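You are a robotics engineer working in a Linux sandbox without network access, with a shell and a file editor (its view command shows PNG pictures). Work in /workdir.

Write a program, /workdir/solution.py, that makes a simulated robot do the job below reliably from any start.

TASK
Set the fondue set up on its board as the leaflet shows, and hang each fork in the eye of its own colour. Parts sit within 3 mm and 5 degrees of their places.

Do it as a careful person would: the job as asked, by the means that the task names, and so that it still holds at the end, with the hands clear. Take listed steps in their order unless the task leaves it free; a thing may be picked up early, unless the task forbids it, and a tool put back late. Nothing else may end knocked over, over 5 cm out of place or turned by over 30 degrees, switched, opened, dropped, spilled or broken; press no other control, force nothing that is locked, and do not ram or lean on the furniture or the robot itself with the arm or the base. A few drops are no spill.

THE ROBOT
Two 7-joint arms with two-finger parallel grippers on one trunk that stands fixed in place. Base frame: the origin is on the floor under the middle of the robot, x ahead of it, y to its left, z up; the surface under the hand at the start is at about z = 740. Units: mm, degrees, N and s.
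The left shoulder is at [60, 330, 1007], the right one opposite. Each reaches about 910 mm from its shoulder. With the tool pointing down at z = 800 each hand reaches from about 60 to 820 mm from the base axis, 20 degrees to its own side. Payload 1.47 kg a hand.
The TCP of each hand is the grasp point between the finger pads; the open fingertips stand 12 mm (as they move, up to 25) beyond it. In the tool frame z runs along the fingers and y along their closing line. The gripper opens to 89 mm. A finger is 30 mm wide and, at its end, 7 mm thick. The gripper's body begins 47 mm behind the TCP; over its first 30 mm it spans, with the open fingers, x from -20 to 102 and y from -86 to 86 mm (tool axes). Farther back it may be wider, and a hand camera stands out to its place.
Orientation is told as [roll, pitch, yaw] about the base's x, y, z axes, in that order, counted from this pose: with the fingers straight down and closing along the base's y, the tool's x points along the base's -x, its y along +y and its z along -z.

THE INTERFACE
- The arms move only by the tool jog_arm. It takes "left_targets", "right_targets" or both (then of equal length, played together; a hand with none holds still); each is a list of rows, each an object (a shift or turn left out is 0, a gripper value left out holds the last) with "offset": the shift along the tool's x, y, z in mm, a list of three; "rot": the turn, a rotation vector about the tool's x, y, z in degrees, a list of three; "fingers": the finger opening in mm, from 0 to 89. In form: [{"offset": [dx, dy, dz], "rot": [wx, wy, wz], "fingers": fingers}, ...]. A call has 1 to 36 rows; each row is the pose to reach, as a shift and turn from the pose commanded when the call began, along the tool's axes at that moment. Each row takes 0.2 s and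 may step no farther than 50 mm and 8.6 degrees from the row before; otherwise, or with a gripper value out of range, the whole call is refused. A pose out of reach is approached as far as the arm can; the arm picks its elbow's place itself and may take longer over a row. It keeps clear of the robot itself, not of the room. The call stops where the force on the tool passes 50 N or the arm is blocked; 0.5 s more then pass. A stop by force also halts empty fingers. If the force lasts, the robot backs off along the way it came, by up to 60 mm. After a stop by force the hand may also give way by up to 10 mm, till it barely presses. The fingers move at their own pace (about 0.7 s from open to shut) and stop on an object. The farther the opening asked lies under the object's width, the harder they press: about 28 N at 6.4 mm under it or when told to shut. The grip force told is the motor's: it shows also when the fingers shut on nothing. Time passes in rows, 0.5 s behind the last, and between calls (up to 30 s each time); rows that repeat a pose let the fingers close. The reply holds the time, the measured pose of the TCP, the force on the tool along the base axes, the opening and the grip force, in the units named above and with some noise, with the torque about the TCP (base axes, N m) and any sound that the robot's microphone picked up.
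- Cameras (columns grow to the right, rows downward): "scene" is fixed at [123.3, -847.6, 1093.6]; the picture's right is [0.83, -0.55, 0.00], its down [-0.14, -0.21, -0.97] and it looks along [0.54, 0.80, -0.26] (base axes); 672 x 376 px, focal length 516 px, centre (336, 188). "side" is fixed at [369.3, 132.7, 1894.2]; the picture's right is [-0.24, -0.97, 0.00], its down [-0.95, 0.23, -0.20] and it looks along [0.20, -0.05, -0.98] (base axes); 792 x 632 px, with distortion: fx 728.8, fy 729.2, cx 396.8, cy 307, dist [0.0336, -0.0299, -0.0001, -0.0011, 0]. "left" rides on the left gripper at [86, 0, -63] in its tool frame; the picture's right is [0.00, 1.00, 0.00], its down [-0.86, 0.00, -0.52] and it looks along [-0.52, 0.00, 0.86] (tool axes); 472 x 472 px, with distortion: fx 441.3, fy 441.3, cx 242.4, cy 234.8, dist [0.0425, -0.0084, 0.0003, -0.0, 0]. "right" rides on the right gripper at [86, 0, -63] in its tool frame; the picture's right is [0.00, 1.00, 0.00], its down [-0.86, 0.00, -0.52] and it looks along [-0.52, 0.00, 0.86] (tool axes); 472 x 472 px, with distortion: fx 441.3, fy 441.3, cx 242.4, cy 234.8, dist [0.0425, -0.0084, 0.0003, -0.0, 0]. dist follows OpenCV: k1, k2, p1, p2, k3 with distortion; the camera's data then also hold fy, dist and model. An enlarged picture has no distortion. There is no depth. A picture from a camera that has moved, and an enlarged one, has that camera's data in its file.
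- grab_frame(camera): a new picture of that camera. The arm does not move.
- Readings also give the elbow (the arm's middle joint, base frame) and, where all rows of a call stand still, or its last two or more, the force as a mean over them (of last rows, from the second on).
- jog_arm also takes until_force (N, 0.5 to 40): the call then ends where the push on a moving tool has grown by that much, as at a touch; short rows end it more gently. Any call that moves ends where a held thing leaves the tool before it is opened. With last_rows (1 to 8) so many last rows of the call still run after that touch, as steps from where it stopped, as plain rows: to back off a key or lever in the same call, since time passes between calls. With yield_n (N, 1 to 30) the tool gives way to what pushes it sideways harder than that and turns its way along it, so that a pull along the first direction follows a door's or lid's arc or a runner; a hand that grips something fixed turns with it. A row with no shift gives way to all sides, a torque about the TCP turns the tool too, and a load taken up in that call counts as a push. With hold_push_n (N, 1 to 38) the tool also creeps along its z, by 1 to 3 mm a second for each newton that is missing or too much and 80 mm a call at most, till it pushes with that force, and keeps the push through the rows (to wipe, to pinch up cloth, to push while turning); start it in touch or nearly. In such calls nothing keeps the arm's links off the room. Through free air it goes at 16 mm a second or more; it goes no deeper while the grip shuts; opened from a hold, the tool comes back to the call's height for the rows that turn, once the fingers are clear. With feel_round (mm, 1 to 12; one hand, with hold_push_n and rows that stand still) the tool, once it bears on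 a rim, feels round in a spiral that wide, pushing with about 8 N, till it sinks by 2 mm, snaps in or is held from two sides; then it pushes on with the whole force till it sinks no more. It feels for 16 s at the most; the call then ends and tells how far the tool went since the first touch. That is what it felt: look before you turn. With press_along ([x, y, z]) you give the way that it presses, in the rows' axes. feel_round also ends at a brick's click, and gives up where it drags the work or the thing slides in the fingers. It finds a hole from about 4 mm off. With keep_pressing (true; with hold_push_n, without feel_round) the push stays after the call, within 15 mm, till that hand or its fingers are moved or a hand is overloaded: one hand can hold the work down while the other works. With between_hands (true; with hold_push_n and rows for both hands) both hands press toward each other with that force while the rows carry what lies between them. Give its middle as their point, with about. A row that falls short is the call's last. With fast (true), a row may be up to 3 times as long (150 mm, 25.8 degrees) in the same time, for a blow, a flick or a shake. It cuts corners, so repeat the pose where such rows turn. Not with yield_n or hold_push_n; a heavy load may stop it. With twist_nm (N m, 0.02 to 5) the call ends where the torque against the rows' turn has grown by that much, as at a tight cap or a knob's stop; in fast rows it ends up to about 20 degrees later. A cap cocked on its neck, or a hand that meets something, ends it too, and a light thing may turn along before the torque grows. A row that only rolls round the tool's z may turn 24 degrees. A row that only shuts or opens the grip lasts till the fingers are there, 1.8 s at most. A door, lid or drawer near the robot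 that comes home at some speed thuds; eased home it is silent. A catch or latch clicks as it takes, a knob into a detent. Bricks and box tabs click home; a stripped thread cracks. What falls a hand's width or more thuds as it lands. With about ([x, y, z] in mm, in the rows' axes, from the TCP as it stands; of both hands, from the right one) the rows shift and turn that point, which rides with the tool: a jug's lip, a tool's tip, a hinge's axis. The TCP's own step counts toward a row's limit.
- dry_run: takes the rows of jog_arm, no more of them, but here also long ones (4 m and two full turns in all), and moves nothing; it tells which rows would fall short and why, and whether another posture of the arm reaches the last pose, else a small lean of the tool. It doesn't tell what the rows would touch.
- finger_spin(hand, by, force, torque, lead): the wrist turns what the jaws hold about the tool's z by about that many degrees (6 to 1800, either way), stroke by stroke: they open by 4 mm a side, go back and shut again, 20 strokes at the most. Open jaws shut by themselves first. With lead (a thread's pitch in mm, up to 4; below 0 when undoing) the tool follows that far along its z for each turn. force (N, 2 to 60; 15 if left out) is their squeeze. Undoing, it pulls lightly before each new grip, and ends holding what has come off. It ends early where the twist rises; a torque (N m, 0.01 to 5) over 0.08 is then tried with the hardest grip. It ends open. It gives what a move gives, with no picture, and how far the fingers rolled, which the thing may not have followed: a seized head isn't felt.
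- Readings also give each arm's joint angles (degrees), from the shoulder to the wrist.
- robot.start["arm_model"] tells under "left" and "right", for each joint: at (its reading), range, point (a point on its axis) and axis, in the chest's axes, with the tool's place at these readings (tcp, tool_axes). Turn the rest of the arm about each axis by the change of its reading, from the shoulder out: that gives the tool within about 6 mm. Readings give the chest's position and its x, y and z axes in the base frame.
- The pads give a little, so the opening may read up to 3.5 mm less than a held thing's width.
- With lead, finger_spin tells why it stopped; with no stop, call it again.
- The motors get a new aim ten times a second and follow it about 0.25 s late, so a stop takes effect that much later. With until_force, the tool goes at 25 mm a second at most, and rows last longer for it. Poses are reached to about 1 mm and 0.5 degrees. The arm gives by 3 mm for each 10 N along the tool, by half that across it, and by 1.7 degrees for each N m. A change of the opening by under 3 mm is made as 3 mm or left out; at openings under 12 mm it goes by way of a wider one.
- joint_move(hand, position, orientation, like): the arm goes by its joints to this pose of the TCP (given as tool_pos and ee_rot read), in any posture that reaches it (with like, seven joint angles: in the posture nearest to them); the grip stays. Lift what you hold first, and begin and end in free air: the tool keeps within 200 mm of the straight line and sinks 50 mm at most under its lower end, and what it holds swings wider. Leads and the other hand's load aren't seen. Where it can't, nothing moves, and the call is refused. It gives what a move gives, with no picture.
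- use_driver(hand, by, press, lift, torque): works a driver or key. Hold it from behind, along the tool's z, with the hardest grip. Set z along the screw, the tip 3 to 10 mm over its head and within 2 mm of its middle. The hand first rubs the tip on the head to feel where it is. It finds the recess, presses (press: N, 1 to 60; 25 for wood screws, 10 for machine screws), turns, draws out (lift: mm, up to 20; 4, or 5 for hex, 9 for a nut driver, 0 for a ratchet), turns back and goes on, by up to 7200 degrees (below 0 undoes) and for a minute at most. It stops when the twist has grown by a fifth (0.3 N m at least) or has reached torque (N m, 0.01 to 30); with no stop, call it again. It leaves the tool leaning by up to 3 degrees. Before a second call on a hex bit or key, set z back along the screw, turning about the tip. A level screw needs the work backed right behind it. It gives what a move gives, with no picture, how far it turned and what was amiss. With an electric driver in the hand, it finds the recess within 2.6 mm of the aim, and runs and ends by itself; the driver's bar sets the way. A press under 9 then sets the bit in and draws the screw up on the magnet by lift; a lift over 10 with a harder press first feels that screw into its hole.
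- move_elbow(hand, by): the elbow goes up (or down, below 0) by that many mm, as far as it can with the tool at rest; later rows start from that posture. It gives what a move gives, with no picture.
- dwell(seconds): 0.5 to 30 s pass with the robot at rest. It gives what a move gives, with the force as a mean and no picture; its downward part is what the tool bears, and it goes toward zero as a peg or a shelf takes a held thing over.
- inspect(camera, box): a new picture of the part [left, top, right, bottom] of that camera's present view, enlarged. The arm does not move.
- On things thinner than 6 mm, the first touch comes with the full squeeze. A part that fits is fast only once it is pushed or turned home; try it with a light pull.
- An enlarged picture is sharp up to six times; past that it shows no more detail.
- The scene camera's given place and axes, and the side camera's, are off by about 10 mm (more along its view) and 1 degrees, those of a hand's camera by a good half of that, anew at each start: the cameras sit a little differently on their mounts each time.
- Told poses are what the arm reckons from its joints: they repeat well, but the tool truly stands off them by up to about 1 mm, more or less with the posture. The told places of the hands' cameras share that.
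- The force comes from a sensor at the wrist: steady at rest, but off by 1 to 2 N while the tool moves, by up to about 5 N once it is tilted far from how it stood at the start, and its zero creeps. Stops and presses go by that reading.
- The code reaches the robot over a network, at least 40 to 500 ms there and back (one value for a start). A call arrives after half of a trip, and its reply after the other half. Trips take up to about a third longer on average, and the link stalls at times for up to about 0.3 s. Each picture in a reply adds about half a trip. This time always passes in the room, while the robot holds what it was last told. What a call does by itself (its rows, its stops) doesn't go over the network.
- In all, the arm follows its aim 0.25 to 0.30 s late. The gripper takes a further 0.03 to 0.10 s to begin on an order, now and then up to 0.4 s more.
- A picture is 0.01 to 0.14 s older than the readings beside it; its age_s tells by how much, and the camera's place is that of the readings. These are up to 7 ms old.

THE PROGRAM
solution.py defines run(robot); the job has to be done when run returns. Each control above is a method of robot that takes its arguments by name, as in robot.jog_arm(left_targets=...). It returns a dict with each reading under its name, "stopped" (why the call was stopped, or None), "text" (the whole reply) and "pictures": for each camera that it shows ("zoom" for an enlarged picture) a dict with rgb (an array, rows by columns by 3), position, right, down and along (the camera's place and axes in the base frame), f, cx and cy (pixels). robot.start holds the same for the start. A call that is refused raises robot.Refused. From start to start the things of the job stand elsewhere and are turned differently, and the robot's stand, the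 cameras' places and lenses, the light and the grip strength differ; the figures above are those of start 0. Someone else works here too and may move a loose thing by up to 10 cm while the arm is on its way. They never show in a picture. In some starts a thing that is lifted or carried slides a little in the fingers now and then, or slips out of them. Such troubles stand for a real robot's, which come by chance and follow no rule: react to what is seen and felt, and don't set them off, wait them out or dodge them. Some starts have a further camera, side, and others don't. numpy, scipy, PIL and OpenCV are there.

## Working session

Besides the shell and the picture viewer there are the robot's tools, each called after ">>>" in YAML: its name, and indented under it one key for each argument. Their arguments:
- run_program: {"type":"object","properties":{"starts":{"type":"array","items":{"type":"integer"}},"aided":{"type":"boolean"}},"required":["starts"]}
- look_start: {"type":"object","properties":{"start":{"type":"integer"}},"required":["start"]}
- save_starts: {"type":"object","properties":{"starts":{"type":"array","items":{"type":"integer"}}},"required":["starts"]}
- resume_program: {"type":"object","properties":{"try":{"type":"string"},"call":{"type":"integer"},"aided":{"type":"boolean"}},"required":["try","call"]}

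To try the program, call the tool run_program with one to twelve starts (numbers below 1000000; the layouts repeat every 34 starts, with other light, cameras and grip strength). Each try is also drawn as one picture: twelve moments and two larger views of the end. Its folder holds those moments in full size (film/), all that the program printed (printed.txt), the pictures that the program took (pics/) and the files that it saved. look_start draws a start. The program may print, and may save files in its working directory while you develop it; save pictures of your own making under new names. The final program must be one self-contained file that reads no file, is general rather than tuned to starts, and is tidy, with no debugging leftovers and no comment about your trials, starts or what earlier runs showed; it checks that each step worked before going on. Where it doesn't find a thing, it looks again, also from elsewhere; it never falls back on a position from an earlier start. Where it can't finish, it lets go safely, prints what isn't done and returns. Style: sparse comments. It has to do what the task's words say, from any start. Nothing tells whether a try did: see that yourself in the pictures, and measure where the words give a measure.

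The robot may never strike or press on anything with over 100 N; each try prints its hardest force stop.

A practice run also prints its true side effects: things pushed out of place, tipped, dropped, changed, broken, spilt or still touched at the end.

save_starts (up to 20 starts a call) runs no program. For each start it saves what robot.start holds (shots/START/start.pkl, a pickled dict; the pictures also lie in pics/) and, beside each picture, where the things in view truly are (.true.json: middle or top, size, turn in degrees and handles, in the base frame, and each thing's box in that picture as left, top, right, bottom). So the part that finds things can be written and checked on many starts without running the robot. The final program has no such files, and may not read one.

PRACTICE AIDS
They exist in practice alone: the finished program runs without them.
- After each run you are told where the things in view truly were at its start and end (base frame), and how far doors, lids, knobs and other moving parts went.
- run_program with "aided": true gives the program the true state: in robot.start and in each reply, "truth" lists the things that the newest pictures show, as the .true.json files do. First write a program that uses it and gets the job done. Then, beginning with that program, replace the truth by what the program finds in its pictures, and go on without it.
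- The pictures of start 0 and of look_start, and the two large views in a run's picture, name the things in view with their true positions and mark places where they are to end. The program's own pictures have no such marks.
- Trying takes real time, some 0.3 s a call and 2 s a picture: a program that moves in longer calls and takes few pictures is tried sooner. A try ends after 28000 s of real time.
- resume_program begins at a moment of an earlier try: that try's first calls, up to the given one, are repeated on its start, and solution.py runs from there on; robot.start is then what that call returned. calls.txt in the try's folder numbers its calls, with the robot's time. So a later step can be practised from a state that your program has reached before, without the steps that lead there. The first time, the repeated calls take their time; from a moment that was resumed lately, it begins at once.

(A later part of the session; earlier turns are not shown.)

```bash
cd /workdir; cat src/d_shapes.py src/e_things.py
```

```text
# ---------------------------------------------------------------- the set

def spot(angle, radius, x=0.0):
    return x + radius * np.cos(np.radians(angle)), radius * np.sin(np.radians(angle))


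def discs(z, *radii, count=8, at=(0, 0)):
    return np.vstack([circle(radius, z, count, *at) for radius in radii])


def polygon(corners):
    return list(zip(corners, np.roll(corners, 1, 0)))


# The board's frame lies on the table under the fork tree; x points away from the stove, y to the back.
STOVE_X = -162.0
SOCKETS = [spot(angle, 62, STOVE_X) for angle in (90, 210, 330)]
EYES = {colour: spot(60 * i, 36) for i, colour in enumerate(("red", "yellow", "green", "blue", "white", "purple"))}
EYE_TOP = 145.0
LUGS = [spot(angle, 62) for angle in (90, 210, 330)]

BOARD = Shape(
    rims=[(34.3, 25, STOVE_X, 0), (30, 26, STOVE_X, 0)]
    + [(radius, 38, *at) for at in SOCKETS for radius in (11, 7.3)]
    + [(radius, EYE_TOP, *at) for at in EYES.values() for radius in (11.1, 5.2)],
    lines=polygon([(55, 85, 19), (55, -85, 19), (-255, -85, 19), (-255, 85, 19)]),
    tubes=[(0, 11, 20, 38, *at) for at in SOCKETS] + [(0, 11, 131, EYE_TOP, *at) for at in EYES.values()]
    + [(0, 26, 133, 143), (0, 6, 20, 133)],
    paint=[("dark", discs(EYE_TOP, 6, count=5))]
    + [(colour, discs(EYE_TOP, 8, count=5, at=at)) for colour, at in EYES.items()],
    reach=60)
BOWL = Shape(
    rims=[(29, 26), (26, 26), (29, 1)], tubes=[(25, 29, 0, 26), (0, 29, 0, 3)], walls=[(29, 1, 25)],
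    paint=[("not table", discs(24, 6, 24)), ("wood", discs(24, 8, 20)), ("table", discs(8, 38, count=12))])
TIN = Shape(
    rims=[(23.5, 32), (20.4, 32), (23.5, 1)], tubes=[(0, 23.5, 0, 32)], walls=[(23.5, 1, 31)],
    paint=[("not table", discs(31, 6, 18)), ("blue", discs(28, 4, 12)), ("table", discs(10, 34, count=12))])
COVER = Shape(
    rims=[(28, 14), (13.7, 14), (29, 0.2)], tubes=[(13, 28.6, 0, 14)], walls=[(29, 1, 13)],
    paint=[("not table", discs(14, 17, 26)), ("wood", discs(14, 16.5, 26)), ("not wood", discs(7, 4)),
           ("table", discs(5, 37, count=12))])
SNUFFER = Shape(
    rims=[(18.2, 9), (18.9, 6), (6.1, 24), (7.9, 22)], tubes=[(0, 18.7, 6, 8.8), (0, 7.8, 8, 22.3)],
    walls=[(7.9, 10, 22)],
    paint=[("dark", discs(20, 2, 6)), ("not table", discs(8, 14)), ("table", discs(3, 27, count=12))])
LEG = Shape(
    rims=[(2.5, 80), (4, 78.3), (5.8, 70), (5.9, 1.2)], tubes=[(0, 5.8, 0, 70), (0, 3.9, 70, 78.3)],
    walls=[(5.9, 3, 69)],
    paint=[("dark", discs(45, 4.5)), ("not dark", discs(80, 1, count=4)), ("not dark", discs(45, 13, count=12)),
           ("wood", discs(25, 15, count=12))])
BLOCK = Shape(tubes=[(0, 20, -5, 20)])
RING = Shape(
    rims=[(54, 8), (54, 0), (43.9, 8), (40.5, 4), (40.5, 0)]
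    + [(radius, z, *at) for at in LUGS for radius in (11.5, 4.9) for z in (0, 8)],
    tubes=[(44, 53.8, 0, 8.4), (40.7, 53.8, -0.4, 4.2)] + [(5.1, 11.3, -0.4, 8.4, *at) for at in LUGS],
    paint=[("dark", discs(8, 48, count=16)), ("dark", np.vstack([discs(8, 8, count=5, at=at) for at in LUGS])),
           ("not dark", discs(6, 30, 64, count=12))],
    reach=62, period=120)
SLAT = Shape(paint=[("wood", np.vstack([segment((-36, y, 0), (36, y, 0), 8) for y in (10, -10)]))])
POT = Shape(
    rims=[(66.1, 66), (62, 69)], tubes=[(0, 65, 8, 66)],
    lines=[((70, side * 9.5, 58), (124, side * 11.5, 58)) for side in (1, -1)],
    paint=[("not table", discs(66, 25, 56)), ("table", discs(40, 88, count=12)),
           ("red", np.vstack([segment((75, y, 62), (120, y, 62), 5) for y in (5, -5)]))],
    reach=100)
GUARD = Shape(
    rims=[(68.1, 11.2), (39.5, 26), (36, 26)], tubes=[(36.3, 39.3, 10, 26), (36.3, 67.8, 10, 12)],
    paint=[("not table", discs(12, 46, 62)), ("table", discs(2, 78, count=12)), ("not wood", discs(12, 54))])


def fork_shape(colour):
    """Origin in the middle of the handle, z towards the handle's end, the tines side by side along y."""
    def octagon(width, z):
        return circle(width / 2 / np.cos(np.pi / 8), z, 8)

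    head = [(0, y, z) for y, z in ((3.3, -129), (3, -150))]
    return Shape(
        lines=polygon(octagon(11, 35)) + polygon(octagon(13, 34)) + polygon(octagon(13, -34))
        + list(zip(octagon(13, 34), octagon(13, -34))) + [head, np.multiply(head, (1, -1, 1))],
        tubes=[(0, 6.6, -34, 34.3)], walls=[(1.8, -124, -35)],
        paint=[(colour, segment((0, 0, -7), (0, 0, 7), 3)), (colour, segment((0, 0, -34), (0, 0, 34), 6)),
               (f"not {colour}", np.vstack([segment((0, y, -36), (0, y, 36), 4) for y in (14, -14)]))],
        reach=70)


LEAFLET_LEAN = np.tan(np.radians(30))
LEAFLET = Shape(paint=[
    ("table", segment((-14, -200, 0), (-14, 200, 0), 16)),
    ("white", segment((5, -205, 7), (5, 205, 7), 16)),
    ("white", np.vstack([segment((0, y, 0), (100 * LEAFLET_LEAN, y, 100), 5) for y in (204, -204)])),
    ("table", np.vstack([segment((-10, y, 0), (30, y, 0), 4) for y in (235, -235)]))])



def pinch(bearing, tilt, low, top, width):
    """A grip across a part's z axis; the pads bear on it between the heights low and top."""
    angle = np.radians(tilt)
    back = np.clip(0.4 * (top - low) / np.tan(max(angle, 0.01)), 7, 15 * np.cos(angle))
    return turn("z", bearing) @ shift(-back, 0, low) @ pointing(0, tilt) @ shift(15, 0, -fingertip(width))


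def round_grips(low, top, width, tilts):
    return [(0.35 * tilt, pinch(bearing, tilt, low, top, width)) for bearing in range(-180, 180, 15) for tilt in tilts]


def ring_grips():
    depths = [(0, -9, 0), (4, -9, 12), (9, -9, 24), (8, 0.8, 0)]
    return [(cost, turn("z", lug + angle) @ shift(46.2) @ pinch(bearing, tilt, low, 7, 15))
            for lug in (90, 210, 330) for angle in (45, 60, 75) for bearing in (90, -90) for cost, low, tilt in depths]


def pot_grips():
    return [(0.45 * tilt + 0.03 * abs(angle - 180),
             turn("z", angle) @ shift(63.5, 0, 68) @ turn("y", 10) @ pinch(bearing, tilt, -24 - tilt / 5, 0, 6))
            for angle in range(45, 316, 15) for bearing in (90, -90) for tilt in (0, 15, 30)]


def lying_grips(height, depths, width):
    """Grips on a rod that lies with its x axis up; the camera looks along it, past its upper end."""
    return [(abs(tilt - 60) + 11 - depth,
             shift(-depth, 0, height) @ pointing(180, tilt) @ shift(-15, 0, -fingertip(width)))
            for tilt in (60, 64, 56) for depth in depths]


@dataclass(eq=False)
class Kind:
    shape: Shape
    radius: float
    extent: tuple  # along its z axis
    width: float  # between the pads
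    opening: float
    engage: float  # how deep it goes into its place
    grips: list  # (cost, pose of the tool)
    rests: tuple = (0,)  # heights of its origin when it is laid out
    lies: bool = False
    weight: float = 0.5

    @property
    def period(self):
        """The turns that bring it into the same place again; 0 if any will do."""
        return self.shape.period if self.shape.reach and not self.lies else 0

    @property
    def sweep(self):
        return 126 if self.shape is POT else self.radius

    def rest(self, height):
        return shift(z=TABLE + height) @ turn("y", -90 if self.lies else 0)

    def middle(self, pose):
        return apply(pose, [(0, 0, 0 if self.lies else 0.7 * self.extent[1])])[0]

    def viewpoint(self, pose, tool):
        view = viewpoint(self.middle(pose), tool, 200 + self.sweep * 0.8)
        return at_height(view, max(view[2, 3], TABLE + 170, tool[2, 3] + 60))

    def prisms(self, pose, lower=0.0):
        a, b = apply(pose, [(0, 0, z) for z in self.extent])
        top = max(a[2], b[2]) + self.radius * np.sin(np.radians(lean_of(pose))) - lower
        prisms = [rod(a, b, self.radius, top)]
        if self.shape is POT:
            prisms.append(rod(*apply(pose, [(75, 0, 58), (115, 0, 58)]), 12, top + lower))
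        return prisms


@dataclass(eq=False)
class Thing:
    name: str
    kind: Kind
    place: np.ndarray  # in the board's frame
    pose: np.ndarray = None  # while it is loose and in sight
    sits: np.ndarray = None  # in the board's frame, once it is in place
    holder: list = field(default_factory=list)


def fondue_set(board):
    """The things in the leaflet's order; of like things, the far ones come first."""
    def far_first(at):
        return -apply(board, [(*at, 0)])[0, :2] @ (1, 0.5)

    def stove(z, yaw=0):
        return standing(STOVE_X, 0, z, yaw)

    bowl = Kind(BOWL, 29, (0, 26), 57, 74, 6, round_grips(9, 25, 58, (0, 12, 24, 36)))
    tin = Kind(TIN, 23.5, (0, 32), 46.5, 62, 23, round_grips(24.5, 31.5, 47, (0, 10, 20, 30)))
    cover = Kind(COVER, 29, (0, 14), 57, 74, 10, round_grips(2.5, 13, 58, (0, 12, 24, 33)))
    snuffer = Kind(SNUFFER, 19, (0, 24), 15.5, 32, 6, round_grips(10, 23, 16, (0, 12, 24, 36, 46)))
    leg = Kind(LEG, 6, (0, 80), 11.5, 28, 18, round_grips(46, 70, 12, (12, 24, 36, 48, 57)), (5,))
    ring = Kind(RING, 74, (0, 8), 14.5, 27, 10, ring_grips(), (12, 0), weight=1)
    pot = Kind(POT, 66, (0, 69), 7.5, 26, 10, pot_grips(), weight=4.5)
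    guard = Kind(GUARD, 68, (0, 26), 78, 89, 10, round_grips(13.5, 25, 79, (0, 10, 20, 30)), weight=1)
    forks = {colour: Kind(fork_shape(colour), 6.5, (-150, 35), 12.5, 22, 115, lying_grips(29.5, (10.8, 5.3), 13),
                          (21, 6.5), lies=True) for colour in EYES}
    return [Thing("burner bowl", bowl, stove(20)), Thing("fuel tin", tin, stove(24)),
            Thing("burner cover", cover, stove(46)), Thing("snuffer", snuffer, stove(54)),
            *[Thing(f"leg {i + 1}", leg, shift(*at, 20)) for i, at in enumerate(sorted(SOCKETS, key=far_first))],
            Thing("stove ring", ring, stove(90)), Thing("pot", pot, stove(90, -90)),
            Thing("splash guard", guard, stove(149)),
            *[Thing(f"{colour} fork", forks[colour], shift(*EYES[colour], EYE_TOP + 35))
              for colour in sorted(EYES, key=lambda colour: far_first(EYES[colour]))]]
```

```bash
cd /workdir; cat src/f_job.py
```

```text
# ---------------------------------------------------------------- the job

# Where a camera stands to look over the table: x, y to the hand's own side, tilt of the tool.
STATIONS = [(480, 440, 33), (600, 430, 48), (600, 100, 48), (480, 100, 33)]
MORE_STATIONS = [(420, 270, 28), (450, 600, 36), (600, 560, 52), (630, 270, 52), (540, 0, 36)]
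UNSEEN_ROOM = [prism(shift(650), TABLE + 170, half=(500, 900))]
LOOK_BACK = 70.0


class BoardLost(Setback):
    """The board is not where it was."""


class Room:
    """What is known of the table, and the looking that keeps it true."""

    def __init__(self, robot):
        readings = dict(robot.start)
        self.hands = left, right = Hand(robot, readings, "left"), Hand(robot, readings, "right")
        left.other, right.other = right, left
        self.parked, self.things = set(), []
        self.board = self.leaflet = None
        self.surveyed = False

    def pose_of(self, thing):
        return thing.pose if thing.sits is None else self.board @ thing.sits

    def fixtures(self):
        board, behind = self.board, self.leaflet @ shift(250)
        return [prism(board @ shift(-100), TABLE + 20, half=(155, 85)), prism(board, TABLE + EYE_TOP, 47),
                prism(behind, TABLE + 265, half=(250, 210), lean=LEAFLET_LEAN),
                *[prism(board @ shift(*at), TABLE + 38, 11) for at in SOCKETS]]

    def obstacles(self, but=None):
        if self.leaflet is None:
            return UNSEEN_ROOM
        obstacles = self.fixtures() + ([] if self.surveyed else [prism(shift(650), TABLE + 90, half=(500, 900))])
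        for thing in self.things:
            obstacles += thing.holder
            if thing is not but and self.pose_of(thing) is not None:
                bears = thing.sits is not None and thing.kind.radius > 10
                obstacles += thing.kind.prisms(self.pose_of(thing), 10 if bears else 0)
        return obstacles

    def scene(self):
        """The board with all that is in place on it."""
        scene = BOARD.joined(Shape(), np.eye(4))
        for thing in self.things:
            if thing.sits is not None:
                scene = scene.joined(thing.kind.shape, thing.sits)
        return scene

    def go(self, plan, load=np.zeros((0, 4))):
        self.park(plan.hand.other)
        self.parked.discard(plan.hand)
        plan.hand.travel(plan.posture, self.obstacles(), load)

    def park(self, hand):
        if hand not in self.parked:
            pose = shift(330, hand.side * 560, 1080) @ pointing(hand.side * 20, 10)
            plan = choose([(0, hand, None, [pose, pose])], [1], 89, self.obstacles())
            if plan is None:
                raise Setback(f"the {hand.name} hand has no place to wait")
            hand.travel(plan.posture, self.obstacles())
            self.parked.add(hand)

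    def view_from(self, options):
        """A picture from the best of the options (cost, hand, pose)."""
        plan = choose([(cost, hand, pose, [pose, pose]) for cost, hand, pose in options], [1], 89, self.obstacles())
        if plan is None:
            raise Setback("no camera gets there")
        self.go(plan)
        if plan.hand.opening < 80:
            plan.hand.fingers(89)
        plan.hand.move(plan.choice)
        return plan.hand.look()

    def view_of(self, target, distance, hands=None, bearing=0, tilt=33):
        return self.view_from([
            (0.12 * abs(swing - bearing) + 0.35 * abs(lean - tilt) + 30 * (1 - near) + 4 * (hand in self.parked), hand,
             viewpoint(target, pointing(hand.bearing(frame(target)) + swing, lean), near * distance))
            for hand in hands or self.hands for swing in range(-75, 76, 15)
            for lean in (10, 22, 33, 45, 58) for near in (1, 0.85)])

    def station_views(self, stations):
        for hand in sorted(self.hands, key=lambda hand: hand in self.parked):
            for x, y, tilt in stations:
                poses = [shift(x - back, hand.side * y, 1180) @ pointing(0, tilt) @ frame(-CAMERA[:3, 3])
                         for back in (0, 30, 60)]
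                yield self.view_from([(8 * i, hand, pose) for i, pose in enumerate(poses)])

    def survey(self):
        views = list(self.station_views(STATIONS))
        for hand in self.hands:
            hand.balance = np.median([white_balance(view) for view in views if view.hand is hand], 0)
        self.find_board(views)
        self.find_leaflet(views)
        for hand in sorted(self.hands, key=lambda hand: hand in self.parked):
            self.calibrate(hand)
        self.find_leaflet(views)
        self.things = fondue_set(self.board)
        self.identify(views, self.things)
        if any(thing.pose is None for thing in self.things):
            self.identify(views + list(self.station_views(MORE_STATIONS)), self.things)
        self.surveyed = True

    def find_board(self, views):
        """Searches the views, and then from elsewhere."""
        further = ([view] for view in self.station_views(MORE_STATIONS[::-1] + STATIONS))
        for batch in itertools.chain([views], further):
            sightings = [seen for view in batch for seen in search(view, BOARD, shift(z=TABLE), 2)]
            best = max(sightings, key=lambda seen: seen.quality, default=None)
            if best and best.quality > 0.55:
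                self.board = best.pose
                return
        raise Setback("the board is not to be seen")

    def board_view(self, hands=None, bearing=0, tilt=33):
        return self.view_of(apply(self.board, [(-85, 0, 80)])[0], 310, hands, bearing, tilt)

    def refind_board(self):
        self.find_board([self.board_view()])
        self.board = self.measure_board(self.board_view(), span=12)

    def find_leaflet(self, views):
        pose = shift(self.board[0, 3] + 180, self.board[1, 3], TABLE)
        for span, step in (((160, 330, 24), (10, 15, 4)), ((12, 20, 4), (2, 4, 1))):
            grid = itertools.product(*[np.arange(-s, s + 1, d) for s, d in zip(span, step)])
            sixes = np.array([(x, y, 0, 0, 0, yaw) for x, y, yaw in grid], float)
            pose, _ = best_painted(views, LEAFLET, swings(pose, pose, sixes))
        self.leaflet = pose

    def calibrate(self, hand):
        """Finds how the camera sits on this hand, from several views of the board."""
        for _ in range(4):
            views, poses = [], []
            for bearing, tilt in ((0, 33), (60, 33), (0, 58), (-60, 33), (0, 10)):
                view = self.board_view([hand], bearing, tilt)
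                seen = track(view, BOARD, self.board, level(BOARD, 22, 4, 12), (10, 10, 10, 1, 1, 3))
                if seen.edges < 0.5:
                    self.find_board([view])
                    break
                views.append(view)
                poses.append(seen.pose)
            else:
                board, correction, misfit = calibrate(views, BOARD, poses, self.board)
                if misfit < 1.3:
                    self.board, hand.mount = board, hand.mount @ correction
                    return
        raise Setback(f"the {hand.name} camera's views of the board disagree")

    def measure_board(self, view, board=None, others=(), span=6):
        board, scene = self.board if board is None else board, self.scene()
        pivot = shift(*view.ground(view.size[None] / 2, TABLE)[0])
        spread = level(scene, 0.5 + span / 2, 0.1 + span / 8)
        seen = track(view, scene, board, level(scene, span, span / 4), spread, pivot, others, 120)
        if seen.edges < 0.36 and span:
            raise BoardLost("the board has been moved")
        if max(offset(seen.pose @ shift(x), self.board @ shift(x)) for x in (0, STOVE_X)) > 3 and span:
            self.board = seen.pose
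        return seen.pose

    def identify(self, views, things):
        """Gives each of the things that is not in sight the best free sighting of its kind."""
        missing, found = [thing for thing in things if self.pose_of(thing) is None], []
        for kind in dict.fromkeys(thing.kind for thing in missing):
            for view, height in itertools.product(views, kind.rests if self.surveyed else kind.rests[:1]):
                for seen in search(view, kind.shape, kind.rest(height), 5 if kind.shape is LEG else 2):
                    found.append((agreement(views, kind.shape, seen.pose), kind, seen.pose))
        for score, kind, pose in sorted(found, key=lambda entry: -entry[0]):
            thing = next((thing for thing in missing if thing.kind is kind and thing.pose is None), None)
            taken = [prism for other in self.things if self.pose_of(other) is not None
                     for prism in other.kind.prisms(self.pose_of(other))]
            foot = at_height(frame(kind.middle(pose)), TABLE)[None, :3, 3]
            if thing and score > 0.52 and room_gaps(foot, 0, self.fixtures() + taken)[0] > 8:
                self.note(thing, pose, views)

    def note(self, thing, pose, views):
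        """Records where a loose thing is, and what it rests on."""
        thing.pose, raised = pose, pose[2, 3] > TABLE + 3
        if thing.kind.shape is LEG and raised:
            thing.holder = [prism(pose, TABLE + 25, 28)]
        if thing.kind.shape is RING:
            slat, score = best_painted(views, SLAT, np.array([pose @ turn("z", yaw) for yaw in range(0, 180, 10)]))
            thing.holder = [prism(slat, TABLE + 12, half=(58, 19))] if score > 0.5 else []

    def find(self, thing, hints):
        """Looks for a thing round the hints, and then all over the table."""
        near = (self.view_of((*hint[:2], TABLE + 20), distance) for distance in (300, 420) for hint in hints)
        for view in itertools.chain(near, self.station_views(STATIONS + MORE_STATIONS)):
            self.identify([view], [thing])
            if thing.pose is not None:
                return
        raise Setback("it is not to be seen")

    def confirm(self, view, thing, span):
        """Measures a loose thing anew."""
        kind, shape = thing.kind, thing.kind.shape
        others = [(BLOCK, thing.pose)] if shape is LEG else []
        seen = track(view, shape, thing.pose, level(shape, span, span / 2), level(shape, 3, 2), others=others)
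        if seen.edges < 0.42 or seen.paint < 0.5:
            raise Setback("it is not where it was")
        self.note(thing, seen.pose, [view])

    def verify(self, view, thing, pose):
        """Whether the thing is in its place, near this pose; if it is there but sits badly, it counts as loose."""
        shape = thing.kind.shape
        board = self.measure_board(view, others=[(shape, pose)])
        others = [(self.scene(), board)]
        goal = turned_like(board @ thing.place, pose, thing.kind.period)
        seen = track(view, shape, goal, level(shape, 3, 3 * bool(thing.kind.period)), level(shape, 2, 2), others=others)
        free = track(view, shape, seen.pose, (8, 8, 6, 0, 0, 0), (4, 4, 4, 5, 5, 3), others=others)
        if free.edges > seen.edges + 0.12:
            seen = free
        if seen.edges < 0.4:
            raise Setback("it is not in its place")
        askew = abs(wrap(yaw_of(seen.pose) - yaw_of(goal))) if thing.kind.period else 0
        if length((seen.pose - goal)[:3, 3]) > 2.2 or lean_of(seen.pose) > 3.5 or askew > 3:
            thing.pose = seen.pose
            return False
        thing.sits = inverse(board) @ seen.pose
        return True


def turned_like(place, pose, period):
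    """The place, in that one of its equal turns that is nearest to the pose."""
    swing = yaw_of(pose) - yaw_of(place)
    return place @ turn("z", swing - wrap(swing, period) if period else swing)


def carry_way(start, goal, radius, obstacles):
    """A point to go by, and the least height at which a disc passes over everything."""
    widened, ways = np.array(obstacles) + (0, 0, 0, 0, 0, radius, 0, 0), []
    for back in (0, 70, 140):
        via = (start + goal)[:3, 3] / 2 - (back, 0, 0)
        line = np.vstack([segment(start[:3, 3], via, 12), segment(via, goal[:3, 3], 12)])
        heights = np.arange(start[2, 3] + 50, TABLE + 330, 10)
        gaps = [room_gaps(np.c_[line[:, :2], np.full(len(line), z)], 0, widened).min() for z in heights]
        height = next((z for z, gap in zip(heights, gaps) if gap > 25), heights[-1])
        ways.append((height + back / 3, via, height))
    return min(ways, key=lambda way: way[0])[1:]


class Job(Room):
    """Puts the things in their places."""

    def pick_keys(self, thing, grip):
        tool = thing.pose @ grip
        return [thing.kind.viewpoint(thing.pose, tool), tool @ shift(z=-LOOK_BACK), tool]

    def leave_keys(self, thing, goal, grip):
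        tool = goal @ grip
        return [tool, tool @ shift(z=-45), thing.kind.viewpoint(goal, tool)]

    def usable_grips(self, thing):
        tips = [(x, 0, fingertip(thing.kind.width)) for x in (15, -15)]
        return [(cost, grip) for cost, grip in thing.kind.grips
                if apply(thing.pose @ grip, tips)[:, 2].min() > TABLE + 0.6]

    def plan_upright(self, thing, goal, period):
        """A grip, and a way on which the thing stays upright."""
        kind, start, obstacles = thing.kind, thing.pose, self.obstacles(but=thing)
        via, height = carry_way(start, goal, kind.sweep, obstacles)
        top, yaw, options = max(height, goal[2, 3] + 90), yaw_of(start), []
        for hand in self.hands:
            natural = hand.bearing(goal) - hand.bearing(start)
            first = wrap(yaw_of(goal) - yaw, period) if period else natural
            spins = [first + n * (period or 30) for n in range(-2, 3) if abs(first + n * period) < 280]
            for cost, grip in self.usable_grips(thing):
                tool = start @ grip
                swing = abs(wrap(yaw_of(tool) - hand.bearing(tool)))
                if swing > 100 and lean_of(tool) < 165:
                    continue
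                pick = self.pick_keys(thing, grip)
                for spin in spins:
                    end = standing(*goal[:3, 3], yaw + spin)
                    way = [at_height(start, height), standing(*via[:2], top, yaw + spin / 2), at_height(end, top)]
                    keys = pick + [pose @ grip for pose in way] + self.leave_keys(thing, end, grip)
                    effort = cost + 0.04 * swing + 0.03 * abs(spin - natural) + 2 * (hand in self.parked)
                    options.append((effort, hand, (grip, way), keys))
        return choose(options, [2, 3, 2, 5, 5, 4, 2, 2], kind.opening, obstacles)

    def plan_lift(self, thing):
        """A grip on a lying thing, for a hand that can also stand it in its place."""
        options = [(cost + 5 * (hand.side > 0), hand, (grip, [shift(z=190) @ thing.pose]),
                    self.pick_keys(thing, grip) + [shift(z=190) @ thing.pose @ grip])
                   for hand in self.hands for cost, grip in self.usable_grips(thing)]
        while options:
            plan = choose(options, [2, 3, 5], thing.kind.opening, self.obstacles(but=thing))
            if plan is None or self.plan_stand(plan.hand, thing, plan.choice[0]):
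                return plan
            options = [option for option in options if option[1] is not plan.hand]
        return None

    def plan_stand(self, hand, thing, grip):
        place, options = self.board @ thing.place, []
        for swing in range(-105, 106, 15):
            goal = standing(*place[:3, 3], hand.bearing(place) + swing + 180)
            above = shift(z=thing.kind.engage + 10) @ goal
            keys = [above @ shift(120, 0, 30) @ grip, above @ grip] + self.leave_keys(thing, goal, grip)
            options.append((0.1 * abs(swing), hand, None, keys))
        return choose(options, [3, 5, 2, 2], thing.kind.opening, self.obstacles(but=thing))

    def plan_stopover(self, thing):
        """A way to a free spot nearer to the robot, where the thing can be taken anew."""
        obstacles, side = self.obstacles(but=thing), np.sign(thing.pose[1, 3])
        spots = np.array([(x, y, TABLE) for x in range(400, 700, 30) for y in range(-600, 601, 30)], float)
        spots = spots[room_gaps(spots, thing.kind.sweep, obstacles) > 25]
        for spot_ in spots[np.argsort(length(spots[:, :2] - (560, side * 330)))][:12:4]:
            plan = self.plan_upright(thing, frame(spot_), 0)
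            if plan:
                return plan
        raise Setback("no hand can take it to its place")

    def holds(self, hand, kind):
        return hand.opening == 0 and abs(hand.gap - kind.width) < 4.5

    def pick(self, plan, thing):
        """Takes the thing; gives its pose in the tool's frame."""
        hand, kind, (grip, _), planned = plan.hand, thing.kind, plan.choice, thing.pose
        self.go(plan)
        hand.fingers(kind.opening)
        for step, span in enumerate((12, 5)):
            hand.move(self.pick_keys(thing, grip)[step])
            self.confirm(hand.look(), thing, span)
        if offset(thing.pose, planned) > 9:
            raise Setback("it has been moved")
        tool = thing.pose @ grip
        hand.move(tool @ shift(z=-42))
        if hand.feel(tool, 5, 4) and apart(hand.pose, tool)[0] > 2.5:
            raise Setback("the fingers met something")
        hand.fingers(0)
        if not self.holds(hand, kind):
            raise Setback(f"the fingers closed to {hand.gap:.0f} mm")
        held = inverse(hand.pose) @ thing.pose
        return shift(y=inverse(grip)[1, 3] - held[1, 3]) @ held

    def measure_held(self, view, kind, held):
        """The pose in the tool's frame of the thing that is held; it may have slid between the pads."""
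        pose, pads, droop = view.tool @ held, view.tool @ shift(z=16), 2.5 if kind.period else 0.4
        firm = track(view, kind.shape, pose, (1.5, 1.5, 0, droop * bool(kind.period), 0, 0),
                     (1, 1, 1, droop, 1.2, droop), pads, lever=40)
        slid = track(view, kind.shape, firm.pose, (10, 0, 10, 0, 10, 0), (3, 0.5, 3, droop, 3, droop), pads, lever=40)
        return inverse(view.tool) @ (slid if slid.edges > firm.edges + 0.07 else firm).pose

    def sight(self, hand, thing, held, board=None):
        """Measures the held thing and the board with one look."""
        kind, view = thing.kind, hand.look()
        close = view
        if kind.lies:
            ends = view.project(apply(view.tool @ held, [(0, 0, z) for z in kind.extent]))
            half = np.ptp(ends, axis=0).max() / 2 + 42
            middle = np.clip(ends.mean(0) - (0, 8), half, view.size - half)
            close = hand.look(np.r_[middle - half, middle + half].astype(int).tolist())
        held = self.measure_held(close, kind, held)
        others = [(kind.shape, view.tool @ held)]
        if board is None:
            return held, self.measure_board(view, others=others)
        return held, self.measure_board(close, board, others, 0)

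    def lower(self, hand, kind, tool):
        """Goes down until the thing bears; gives how far above the tool's pose that was."""
        force = kind.weight + 3
        stages = [(kind.engage - 25, 1.5), (8, 5)] if kind.engage > 40 else []
        for height, pace in stages + [(-8 - kind.weight, 1.5)]:
            if hand.feel(shift(z=height) @ tool, force, pace):
                break
        else:
            raise BoardLost("nothing bears it in its place")
        if not self.holds(hand, kind):
            raise Setback("it slipped out")
        return hand.pose[2, 3] - tool[2, 3]

    def deliver(self, hand, thing, held):
        """Brings the held thing from above its place into it; gives its pose."""
        kind, snug = thing.kind, min(thing.kind.engage / 2, 5)
        held, board = self.sight(hand, thing, held)
        below = [other for other in self.things if other.sits is not None and offset(other.place, thing.place) < 1]
        drift = shift(*0.5 * (below[-1].sits - below[-1].place)[:2, 3]) if below else np.eye(4)
        for attempt in range(4):
            for again in (True, False):
                goal = turned_like(board @ drift @ thing.place, hand.pose @ held, kind.period)
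                hand.move(shift(z=kind.engage + 10) @ goal @ inverse(held), pace=25)
                if again:
                    held, board = self.sight(hand, thing, held, board)
                    hand.aim = hand.pose
            miss = goal @ shift(*spot(120 * attempt, min(attempt, 1)))
            high = self.lower(hand, kind, miss @ inverse(held))
            if snug < high < kind.engage + 4 and not kind.period and not kind.lies:
                hand.feel_round(3)
                high = (hand.pose @ held)[2, 3] - goal[2, 3]
            if high <= snug:
                return goal
            hand.move(at_height(hand.aim, (goal @ inverse(held))[2, 3] + kind.engage + 10), pace=15)
        raise Setback("it does not go in")

    def let_go(self, hand, thing, pose):
        grip = inverse(pose) @ hand.aim
        hand.fingers(min(thing.kind.width + 11, thing.kind.opening))
        hand.move(*self.leave_keys(thing, pose, grip)[1:])

    def transfer(self, thing):
        """One try at bringing a loose thing into its place."""
        kind = thing.kind
        if kind.lies:
            plan = self.plan_lift(thing)
            if plan is None:
                raise Setback("no hand can take it")
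        else:
            plan = self.plan_upright(thing, self.board @ thing.place, kind.period)
        stopover = plan is None
        plan = plan or self.plan_stopover(thing)
        hand, (grip, way) = plan.hand, plan.choice
        held = self.pick(plan, thing)
        origin, thing.pose = thing.pose, None
        way = [at_height(origin, way[0][2, 3])] + way[1:]
        hand.move(way[0] @ inverse(held), pace=25)
        lifted = Plan(hand, None, hand.posture, 0, 0)
        load = np.c_[apply(held, segment((0, 0, kind.extent[0]), (0, 0, kind.extent[1]), 7)), np.full(7, 14)]
        try:
            if kind.lies:
                stand = self.plan_stand(hand, thing, grip)
                if stand is None:
                    raise Setback("the hand cannot stand it in its place")
                self.go(stand, load)
                hand.move(hand.aim)
            else:
                hand.move(*[pose @ inverse(held) for pose in way[1:]], pace=25)
            if stopover:
                return self.set_down(hand, thing, at_height(way[-1], TABLE), held)
            goal = self.deliver(hand, thing, held)
        except Setback:
            if self.holds(hand, kind):
                hand.move(at_height(hand.aim, max(hand.aim[2, 3], (way[-1] @ inverse(held))[2, 3])), pace=25)
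                if kind.lies:
                    self.go(lifted, load)
                else:
                    hand.move(*[pose @ inverse(held) for pose in way[-2::-1]], pace=25)
                self.set_down(hand, thing, origin, held)
            raise
        self.let_go(hand, thing, goal)
        if not self.verify(hand.look(), thing, goal):
            raise Setback("it sits badly")

    def set_down(self, hand, thing, pose, held):
        tool = pose @ inverse(held)
        hand.move(shift(z=35) @ tool, pace=25)
        hand.feel(shift(z=-8 - thing.kind.weight) @ tool, thing.kind.weight + 3)
        self.let_go(hand, thing, pose)
        thing.pose = pose

    def withdraw(self, hand):
        """Opens the fingers a little and rises into free air."""
        if hand.opening == 0:
            hand.fingers(hand.gap + 11)
        for back in (0, 50):
            try:
                pose = hand.aim @ shift(z=-back)
                return hand.move(pose, at_height(pose, max(pose[2, 3], TABLE + 250)), pace=25)
            except Setback:
                continue

    def fit(self, thing):
        """Brings the thing into its place, with several tries; gives what is amiss, or None."""
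        hints, trouble = [], None
        for _ in range(6):
            try:
                if isinstance(trouble, BoardLost):
                    self.refind_board()
                if thing.pose is None:
                    self.find(thing, hints)
                hints = [thing.pose[:3, 3]]
                self.transfer(thing)
                if thing.sits is not None:
                    return None
            except Setback as setback:
                trouble = setback
                for hand in set(self.hands) - self.parked:
                    hints.insert(0, hand.pose[:3, 3])
                    self.withdraw(hand)
                if str(setback) != "it sits badly":
                    thing.pose = None
        return trouble

    def work(self):
        self.survey()
        for thing in self.things:
            trouble = self.fit(thing)
            if trouble:
                raise Setback(f"{thing.name}: {trouble}")


def run(robot):
    job = Job(robot)
    try:
        job.work()
    except Setback as setback:
        print("Stopped:", setback)
    for hand in sorted(job.hands, key=lambda hand: hand in job.parked):
        try:
            job.park(hand)
        except Setback as setback:
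            print("Not parked:", setback)
    undone = [thing.name for thing in job.things if thing.sits is None]
    print("Not done: " + (", ".join(undone) or "everything") if undone or not job.things else "The fondue set is up.")
```

```bash
cd /workdir/dev; cat vt.py; echo ------; cat v8.py; echo ------; cat v9.py; echo -----; cat hook.py; echo ----; cat kin1.py | head -60
```

```text
import sys,time; sys.path[:0]=['/workdir/dev']
from lg import *
exec(''.join(open('/workdir/src/'+f).read() for f in ('a_base.py','b_arm.py','c_vision.py','d_shapes.py','e_things.py','f_job.py')))
np.set_printoptions(precision=2,suppress=True,linewidth=190)
class FH:
    def __init__(s,n): s.name=n; s.mount=np.eye(4); s.balance=np.ones(3,np.float32)
def views(run,want=None):
    L=load(run); H={n:FH(n) for n in('left','right')}; V=[]
    for l in L:
        if want and not any(w in l['tag'] for w in want): continue
        h=H[l['hand']]; r=l['read']; h.gap=r[h.name+'_finger_gap']; h.pose=frame(r[h.name+'_tool_pos'])
        v=View(l['pic'],h); v.tag=l['tag']; v.l=l; V.append(v)
    return V,H
FORK={c:fork_shape(c) for c in EYES}
SH={'fondue board':BOARD,'burner bowl':BOWL,'fuel tin':TIN,'burner cover':COVER,'burner snuffer':SNUFFER,'stove leg':LEG,'stove ring':RING,'fondue pot':POT,'splash guard':GUARD,**{c+' fondue fork':FORK[c] for c in EYES}}
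NM=dict(bowl='burner bowl',tin='fuel tin',cover='burner cover',snuffer='burner snuffer',leg='stove leg',ring='stove ring',pot='fondue pot',guard='splash guard',**{c:c+' fondue fork' for c in EYES})
LIE=turn('y',-90); OLDFORK=shift(-57.5)@LIE
def tpose(t):
    c=np.array(t['centre']); z=t['foot_top_z'][0]; n=t['name']
    if n=='stove ring': return standing(c[0],c[1],c[2]-4,t['yaw'])@shift(0,-9.7)
    if n=='fondue pot': return standing(c[0],c[1],z,t['yaw']-90)@shift(-30)
    if 'fork' in n: return standing(*c,t['yaw']+90)@OLDFORK
    if 'board' in n: return standing(c[0],c[1],z,t['yaw'])@shift(100)
    return standing(c[0],c[1],z,0)
def draw(v,shape,pose,sc=1,im=None,col=(255,0,255),others=(),gamma=1):
    if im is None: im=cv2.resize((v.rgb[...,::-1]**gamma*255).astype(np.uint8),None,fx=sc,fy=sc,interpolation=cv2.INTER_CUBIC)
    P=v.outline(shape,pose,others,6)[0]
    for u in (v.project(apply(pose,P))+.5)*sc-.5:
        cv2.circle(im,(int(u[0]*16),int(u[1]*16)),10,col,-1,cv2.LINE_AA,4)
    return im
RUNS=['/workdir/runs/011_start%d'%i for i in (2,3,4,6,8,22)]+['/workdir/runs/009_start30']
def tr(v,name): return [tpose(t) for t in v.l['truth'] if t['name']==name]
def calib(V,H,verbose=False):
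    for n,h in H.items():
        S=[v for v in V if v.hand is h and v.tag=='survey']; h.balance=white_balance(S[0])
        B=[v for v in V if v.hand is h and v.tag=='board']+[S[2],S[3]]; T=tr(B[0],'fondue board')[0]
        B=[v for v in B if tr(v,'fondue board') and offset(tr(v,'fondue board')[0],T)<2]
        ss=[track(v,BOARD,T,level(BOARD,18,3,12),(10,10,10,1,1,3)) for v in B]
        keep=[i for i,s in enumerate(ss) if s.share>.3 and s.edges>.35]
        if not keep: continue
        flat=standing(*ss[keep[0]].pose[:3,3],yaw_of(ss[keep[0]].pose))
        poses=[ss[i].pose for i in keep]
        pose,corr,mis=calibrate([B[i] for i in keep],BOARD,poses,at_height(flat,TABLE)); h.mount=corr
        if verbose: print(n,len(keep),'mount',as_six(corr),'mis %.2f'%mis,'err',as_six(inverse(T@shift(-100))@pose@shift(-100))[[0,1,5]],[(round(float(s.edges),2),round(float(s.share),2)) for s in ss],np.array([judge(B[i],BOARD,pose).edges for i in keep]))
import functools,pickle,os
def ready(r,*want):
    V,H=views(r,want); f='/workdir/dev/cal_%s.pkl'%os.path.basename(r)
    if os.path.exists(f):
        for n,(m,b) in pickle.load(open(f,'rb')).items(): H[n].mount,H[n].balance=m,b
    else:
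        V2,H2=views(r,('survey','board')); calib(V2,H2)
        for n in H: H[n].mount,H[n].balance=H2[n].mount,H2[n].balance
        pickle.dump({n:(h.mount,h.balance) for n,h in H.items()},open(f,'wb'))
    return V
def crop(v,shape,pose,size=400,gamma=.7,others=(),pad=1.15):
    P=v.project(apply(pose,v.outline(shape,pose,others,3)[0])); lo,hi=P.min(0),P.max(0); c=(lo+hi)/2; w=(hi-lo).max()*pad+8; sc=size/w
    M=np.array([[sc,0,size/2-sc*c[0]],[0,sc,size/2-sc*c[1]]]); im=cv2.warpAffine((v.rgb[...,::-1]**gamma*255).astype(np.uint8),M,(size,size),flags=cv2.INTER_CUBIC)
    for u in v.project(apply(pose,v.outline(shape,pose,others,9/sc)[0]))@M[:,:2].T+M[:,2]:
        cv2.circle(im,(int(u[0]*16),int(u[1]*16)),14,(255,0,255) ,-1,cv2.LINE_AA,4)
    return im
def label(im,t): cv2.putText(im,t,(4,14),0,.45,(0,255,255),1,cv2.LINE_AA); return im
------
from vt import *
import vt
TN={'snuffer':'burner snuffer','pot':'fondue pot'}
def tname(n): return TN.get(n,'stove leg' if 'leg' in n else n.replace(' fork',' fondue fork'))
def room(r,V):
    J=Job.__new__(Job); J.surveyed=False; J.things=[]; J.parked=set(); J.board=[T for v in V for T in tr(v,'fondue board')][0]; return J
if __name__=='__main__':
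  ims=[]
  for r in RUNS:
    V=ready(r,'survey'); J=room(r,V); t0=time.time(); J.find_leaflet(V); t1=time.time(); J.things=fondue_set(J.board)
    ag=vt.agreement; log=[]
    def agreement(views,shape,pose,ag=ag): s=ag(views,shape,pose); log.append((s,shape,pose)); return s
    vt.agreement=agreement; J.identify(V,J.things); vt.agreement=ag
    print(r,'%.1f %.1f'%(t1-t0,time.time()-t1),'leaflet',J.leaflet[:2,3],round(yaw_of(J.leaflet)),'%.2f'%paint_score(V,J.leaflet[None],LEAFLET)[0]); out=[]
    for t in J.things:
        T=[T for v in V for T in tr(v,tname(t.name))]
        if t.pose is None: out.append(t.name+' MISSING'); continue
        sc=[s for s,sh,p in log if p is t.pose][0]; same=[u.pose for u in J.things if u.kind is t.kind and u.pose is not None]
        alt=max([s for s,sh,p in log if sh is t.kind.shape and all(offset(p,u)>15 or (t.kind.shape.reach and abs(wrap(apart(p,u)[1],t.kind.shape.period))>20) for u in same) and room_gaps(at_height(p,TABLE)[None,:3,3],0,J.fixtures())[0]>8]+[0])
        out.append('%s %.2f/%.2f d%.1f'%(t.name.split()[-1 if 'fork' not in t.name else 0],sc,alt,min([offset(t.pose,U) for U in T]+[99]))+(' a%.0f'%wrap(apart(t.pose,T[0])[1],t.kind.shape.period) if T and t.kind.shape.reach else '')+(' slat %.0f'%wrap(np.degrees(t.holder[0][2])-yaw_of(T[0]),180) if t.holder and 'ring' in t.name else ''))
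    print('   ',' | '.join(out))
    for v in (V[2],V[6]):
        im=(v.rgb[...,::-1]*255).astype(np.uint8).copy(); P=v.project(apply(J.leaflet,[(150,210,260),(0,210,0),(0,-210,0),(150,-210,260)])); 
        c=[(0,y,0) for y in np.linspace(-210,210,30)]+[(z*LEAFLET_LEAN,y,z) for y in(-210,210) for z in range(0,260,10)]
        for u in v.project(apply(J.leaflet,c)): cv2.circle(im,(int(u[0]),int(u[1])),2,(255,0,255),-1)
        ims.append(cv2.resize(im,None,fx=.55,fy=.55,interpolation=cv2.INTER_AREA))
  mont(ims,8)
------
from vt import *
ims=[]
for r,i in ((RUNS[5],7),(RUNS[3],7),(RUNS[0],4),(RUNS[0],3)):
    v=ready(r,'survey')[i]; print(v.hand.balance)
    ims.append((v.rgb[...,::-1]*255).astype(np.uint8))
    for c in ('yellow','white','wood'): ims.append(label(cv2.cvtColor((v.colours[c]*255).astype(np.uint8),cv2.COLOR_GRAY2BGR),c))
    hsv=cv2.cvtColor(cv2.GaussianBlur(v.rgb,(0,0),1)*v.hand.balance,cv2.COLOR_RGB2HSV); ref=np.percentile(hsv[:283,:,2],60)
    for c in('yellow','white'):
        for T in tr(v,c+' fondue fork'):
            u=v.project(apply(T,[(0,0,0),(0,14,0),(0,-14,0),(0,0,25)])); print(c,sample(hsv,u).round(2).tolist(),ref)
mont([cv2.resize(i,None,fx=.8,fy=.8,interpolation=cv2.INTER_AREA) for i in ims],4,'/workdir/dev/m1.png')
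-----


# ---- dev logging
import pickle as _pk, time as _time, zlib as _zl
class _Log:
    def __init__(s, r): s.r=r; s.start=r.start; s.Refused=r.Refused; s.log=[]; s.last=dict(r.start); s.truth=r.start.get('truth'); s.tag=''; s.n=0
    def __getattr__(s, n):
        def f(**k):
            s.n+=1
            o=getattr(s.r,n)(**k)
            s.last.update({a:b for a,b in o.items() if a not in('pictures','truth')})
            if o.get('truth') is not None: s.truth=o['truth']
            for c,p in (o.get('pictures') or {}).items():
                s.log.append(dict(tag=s.tag,call=s.n,hand=k.get('camera'),pic={a:b for a,b in p.items() if a!='rgb'},read={a:b for a,b in s.last.items() if a not in('pictures','truth','text','arm_model')},truth=o.get('truth'),extra=dict(EXTRA)))
            if o.get('stopped') and 'changed by as much' not in o['stopped']: print('   [stopped]',s.n,o['stopped'][:200])
            t=o.get('text') or ''
            if 'sound' in t or 'hear' in t: print('   [sound]',s.n,[l for l in t.split('\n') if 'sound' in l or 'hear' in l])
            return o
        return f
    def dump(s): _pk.dump(s.log,open('log.pkl','wb'))
EXTRA={}
np.set_printoptions(precision=2,suppress=True,linewidth=190)
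----
import pickle,numpy as np,sys,json,glob
from scipy.spatial.transform import Rotation as Rot
np.set_printoptions(precision=0,suppress=True,linewidth=170)
def ori(az,tilt): return Rot.from_euler('ZY',[az,-tilt],degrees=True).as_matrix()@np.diag([1.,-1,-1])
class Kin:
    def __init__(s,m):
        s.q0=np.radians(m['at']); s.pt=np.array(m['point'])+[0,0,1007]; s.ax=np.array(m['axis']); s.ax/=np.linalg.norm(s.ax,axis=1)[:,None]
        s.tcp=np.array(m['tcp'])+[0,0,1007]; s.R=np.array(m['tool_axes']).T; s.lim=np.radians(m['range'])
        s.K=[np.cross(np.eye(3),a) for a in s.ax]
    def fk(s,q):
        n=len(q); R=np.tile(np.eye(3),(n,1,1)); t=np.zeros((n,3)); A=[];P=[]
        for i in range(7):
            A.append(R@s.ax[i]); P.append(R@s.pt[i]+t); d=(q[:,i]-s.q0[i])[:,None,None]
            R=R@(np.eye(3)+np.sin(d)*s.K[i]+(1-np.cos(d))*(s.K[i]@s.K[i])); t=P[-1]-R@s.pt[i]
        p=R@s.tcp+t; A=np.stack(A,1);P=np.stack(P,1)
        return p,R@s.R,np.concatenate([np.cross(A,p[:,None]-P)/1000,A],2).transpose(0,2,1),P
    def ik(s,q,p,R,n=40):
        for it in range(n):
            pp,RR,J,P=s.fk(q); e=np.c_[(p-pp)/1000,Rot.from_matrix(R@RR.transpose(0,2,1)).as_rotvec()]
            d=(J.transpose(0,2,1)@np.linalg.solve(J@J.transpose(0,2,1)+1e-5*np.eye(6),e[...,None]))[...,0]
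            q=np.clip(q+d/np.maximum(1,abs(d).max(1,keepdims=True)/.4),s.lim[:,0],s.lim[:,1])
        return q,np.linalg.norm(e,axis=1)<1e-3
def layout(i):
    T={}
    for f in glob.glob(f'/workdir/shots/{i}/pics/*.true.json'):
        for t in json.load(open(f))['things']: T[(t['name'],tuple(t['centre']))]=t
    D={}
    for t in T.values(): D.setdefault(t['name'],[]).append(t)
    return D
def seg(P,a,b):
    d=b-a; t=np.clip(((P-a)*d).sum(-1)/(d*d).sum(-1),0,1); return np.linalg.norm(P-a-t[...,None]*d,axis=-1)
def clear(k,q):
    p,R,J,P=k.fk(q)
    S=np.array([[88,0,-66,20],[0,0,-80,50],[0,0,-130,50],[0,0,-190,45],[0,0,-247,48],[-45,0,-95,30]])
    C=p[:,None]+S[:,:3]@R.transpose(0,2,1); C=np.concatenate([C,P[:,4:5],(P[:,4:5]*.75+P[:,3:4]*.25)],1); r=np.r_[S[:,3],48,42]
    sh=P[:,:1]; a=seg(C,sh-[0,0,300],sh)-r-68; b=seg(C,sh,P[:,2:3])-r-55
    c=(seg(C,P[:,3:4],P[:,4:5])-r-42)[:,[0,1,5]]
    return np.minimum(np.minimum(a,b).min(1),c.min(1))
if __name__=='__main__':
    S=pickle.load(open('shots/1/start.pkl','rb')); k=Kin(S['arm_model']['right']); rng=np.random.default_rng(0)
    seeds=np.radians(rng.uniform([-110,-70,-110,60,-170,-60,-170],[110,60,110,170,170,100,170],(300,7)))
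    for i in (5,17,1,21,28,14,22):
        D=layout(i)
        for col in('yellow','red','green'):
            f=D[col+' fondue fork'][0]; a=f['yaw']+90; u=np.array([np.cos(np.radians(a)),np.sin(np.radians(a)),0])
            for th in (30,22):
                R=ori(a+180,-th); p=np.array(f['centre'])-62*u-R[:,2]*18
                q,ok=k.ik(seeds,p,R); q=q[ok]; c=clear(k,q); m=np.degrees(np.minimum(q-k.lim[:,0],k.lim[:,1]-q).min(1)); sv=np.linalg.svd(k.fk(q)[2])[1][:,-1]
                el=k.fk(q)[3][:,3,2]
                sc=np.minimum(np.minimum(c,m*2),el-900); j=sc.argmax()
                print(i,col,th,p,len(q),np.degrees(q[j]),'clr %.0f marg %.0f sv %.3f'%(c[j],m[j],sv[j]))
```

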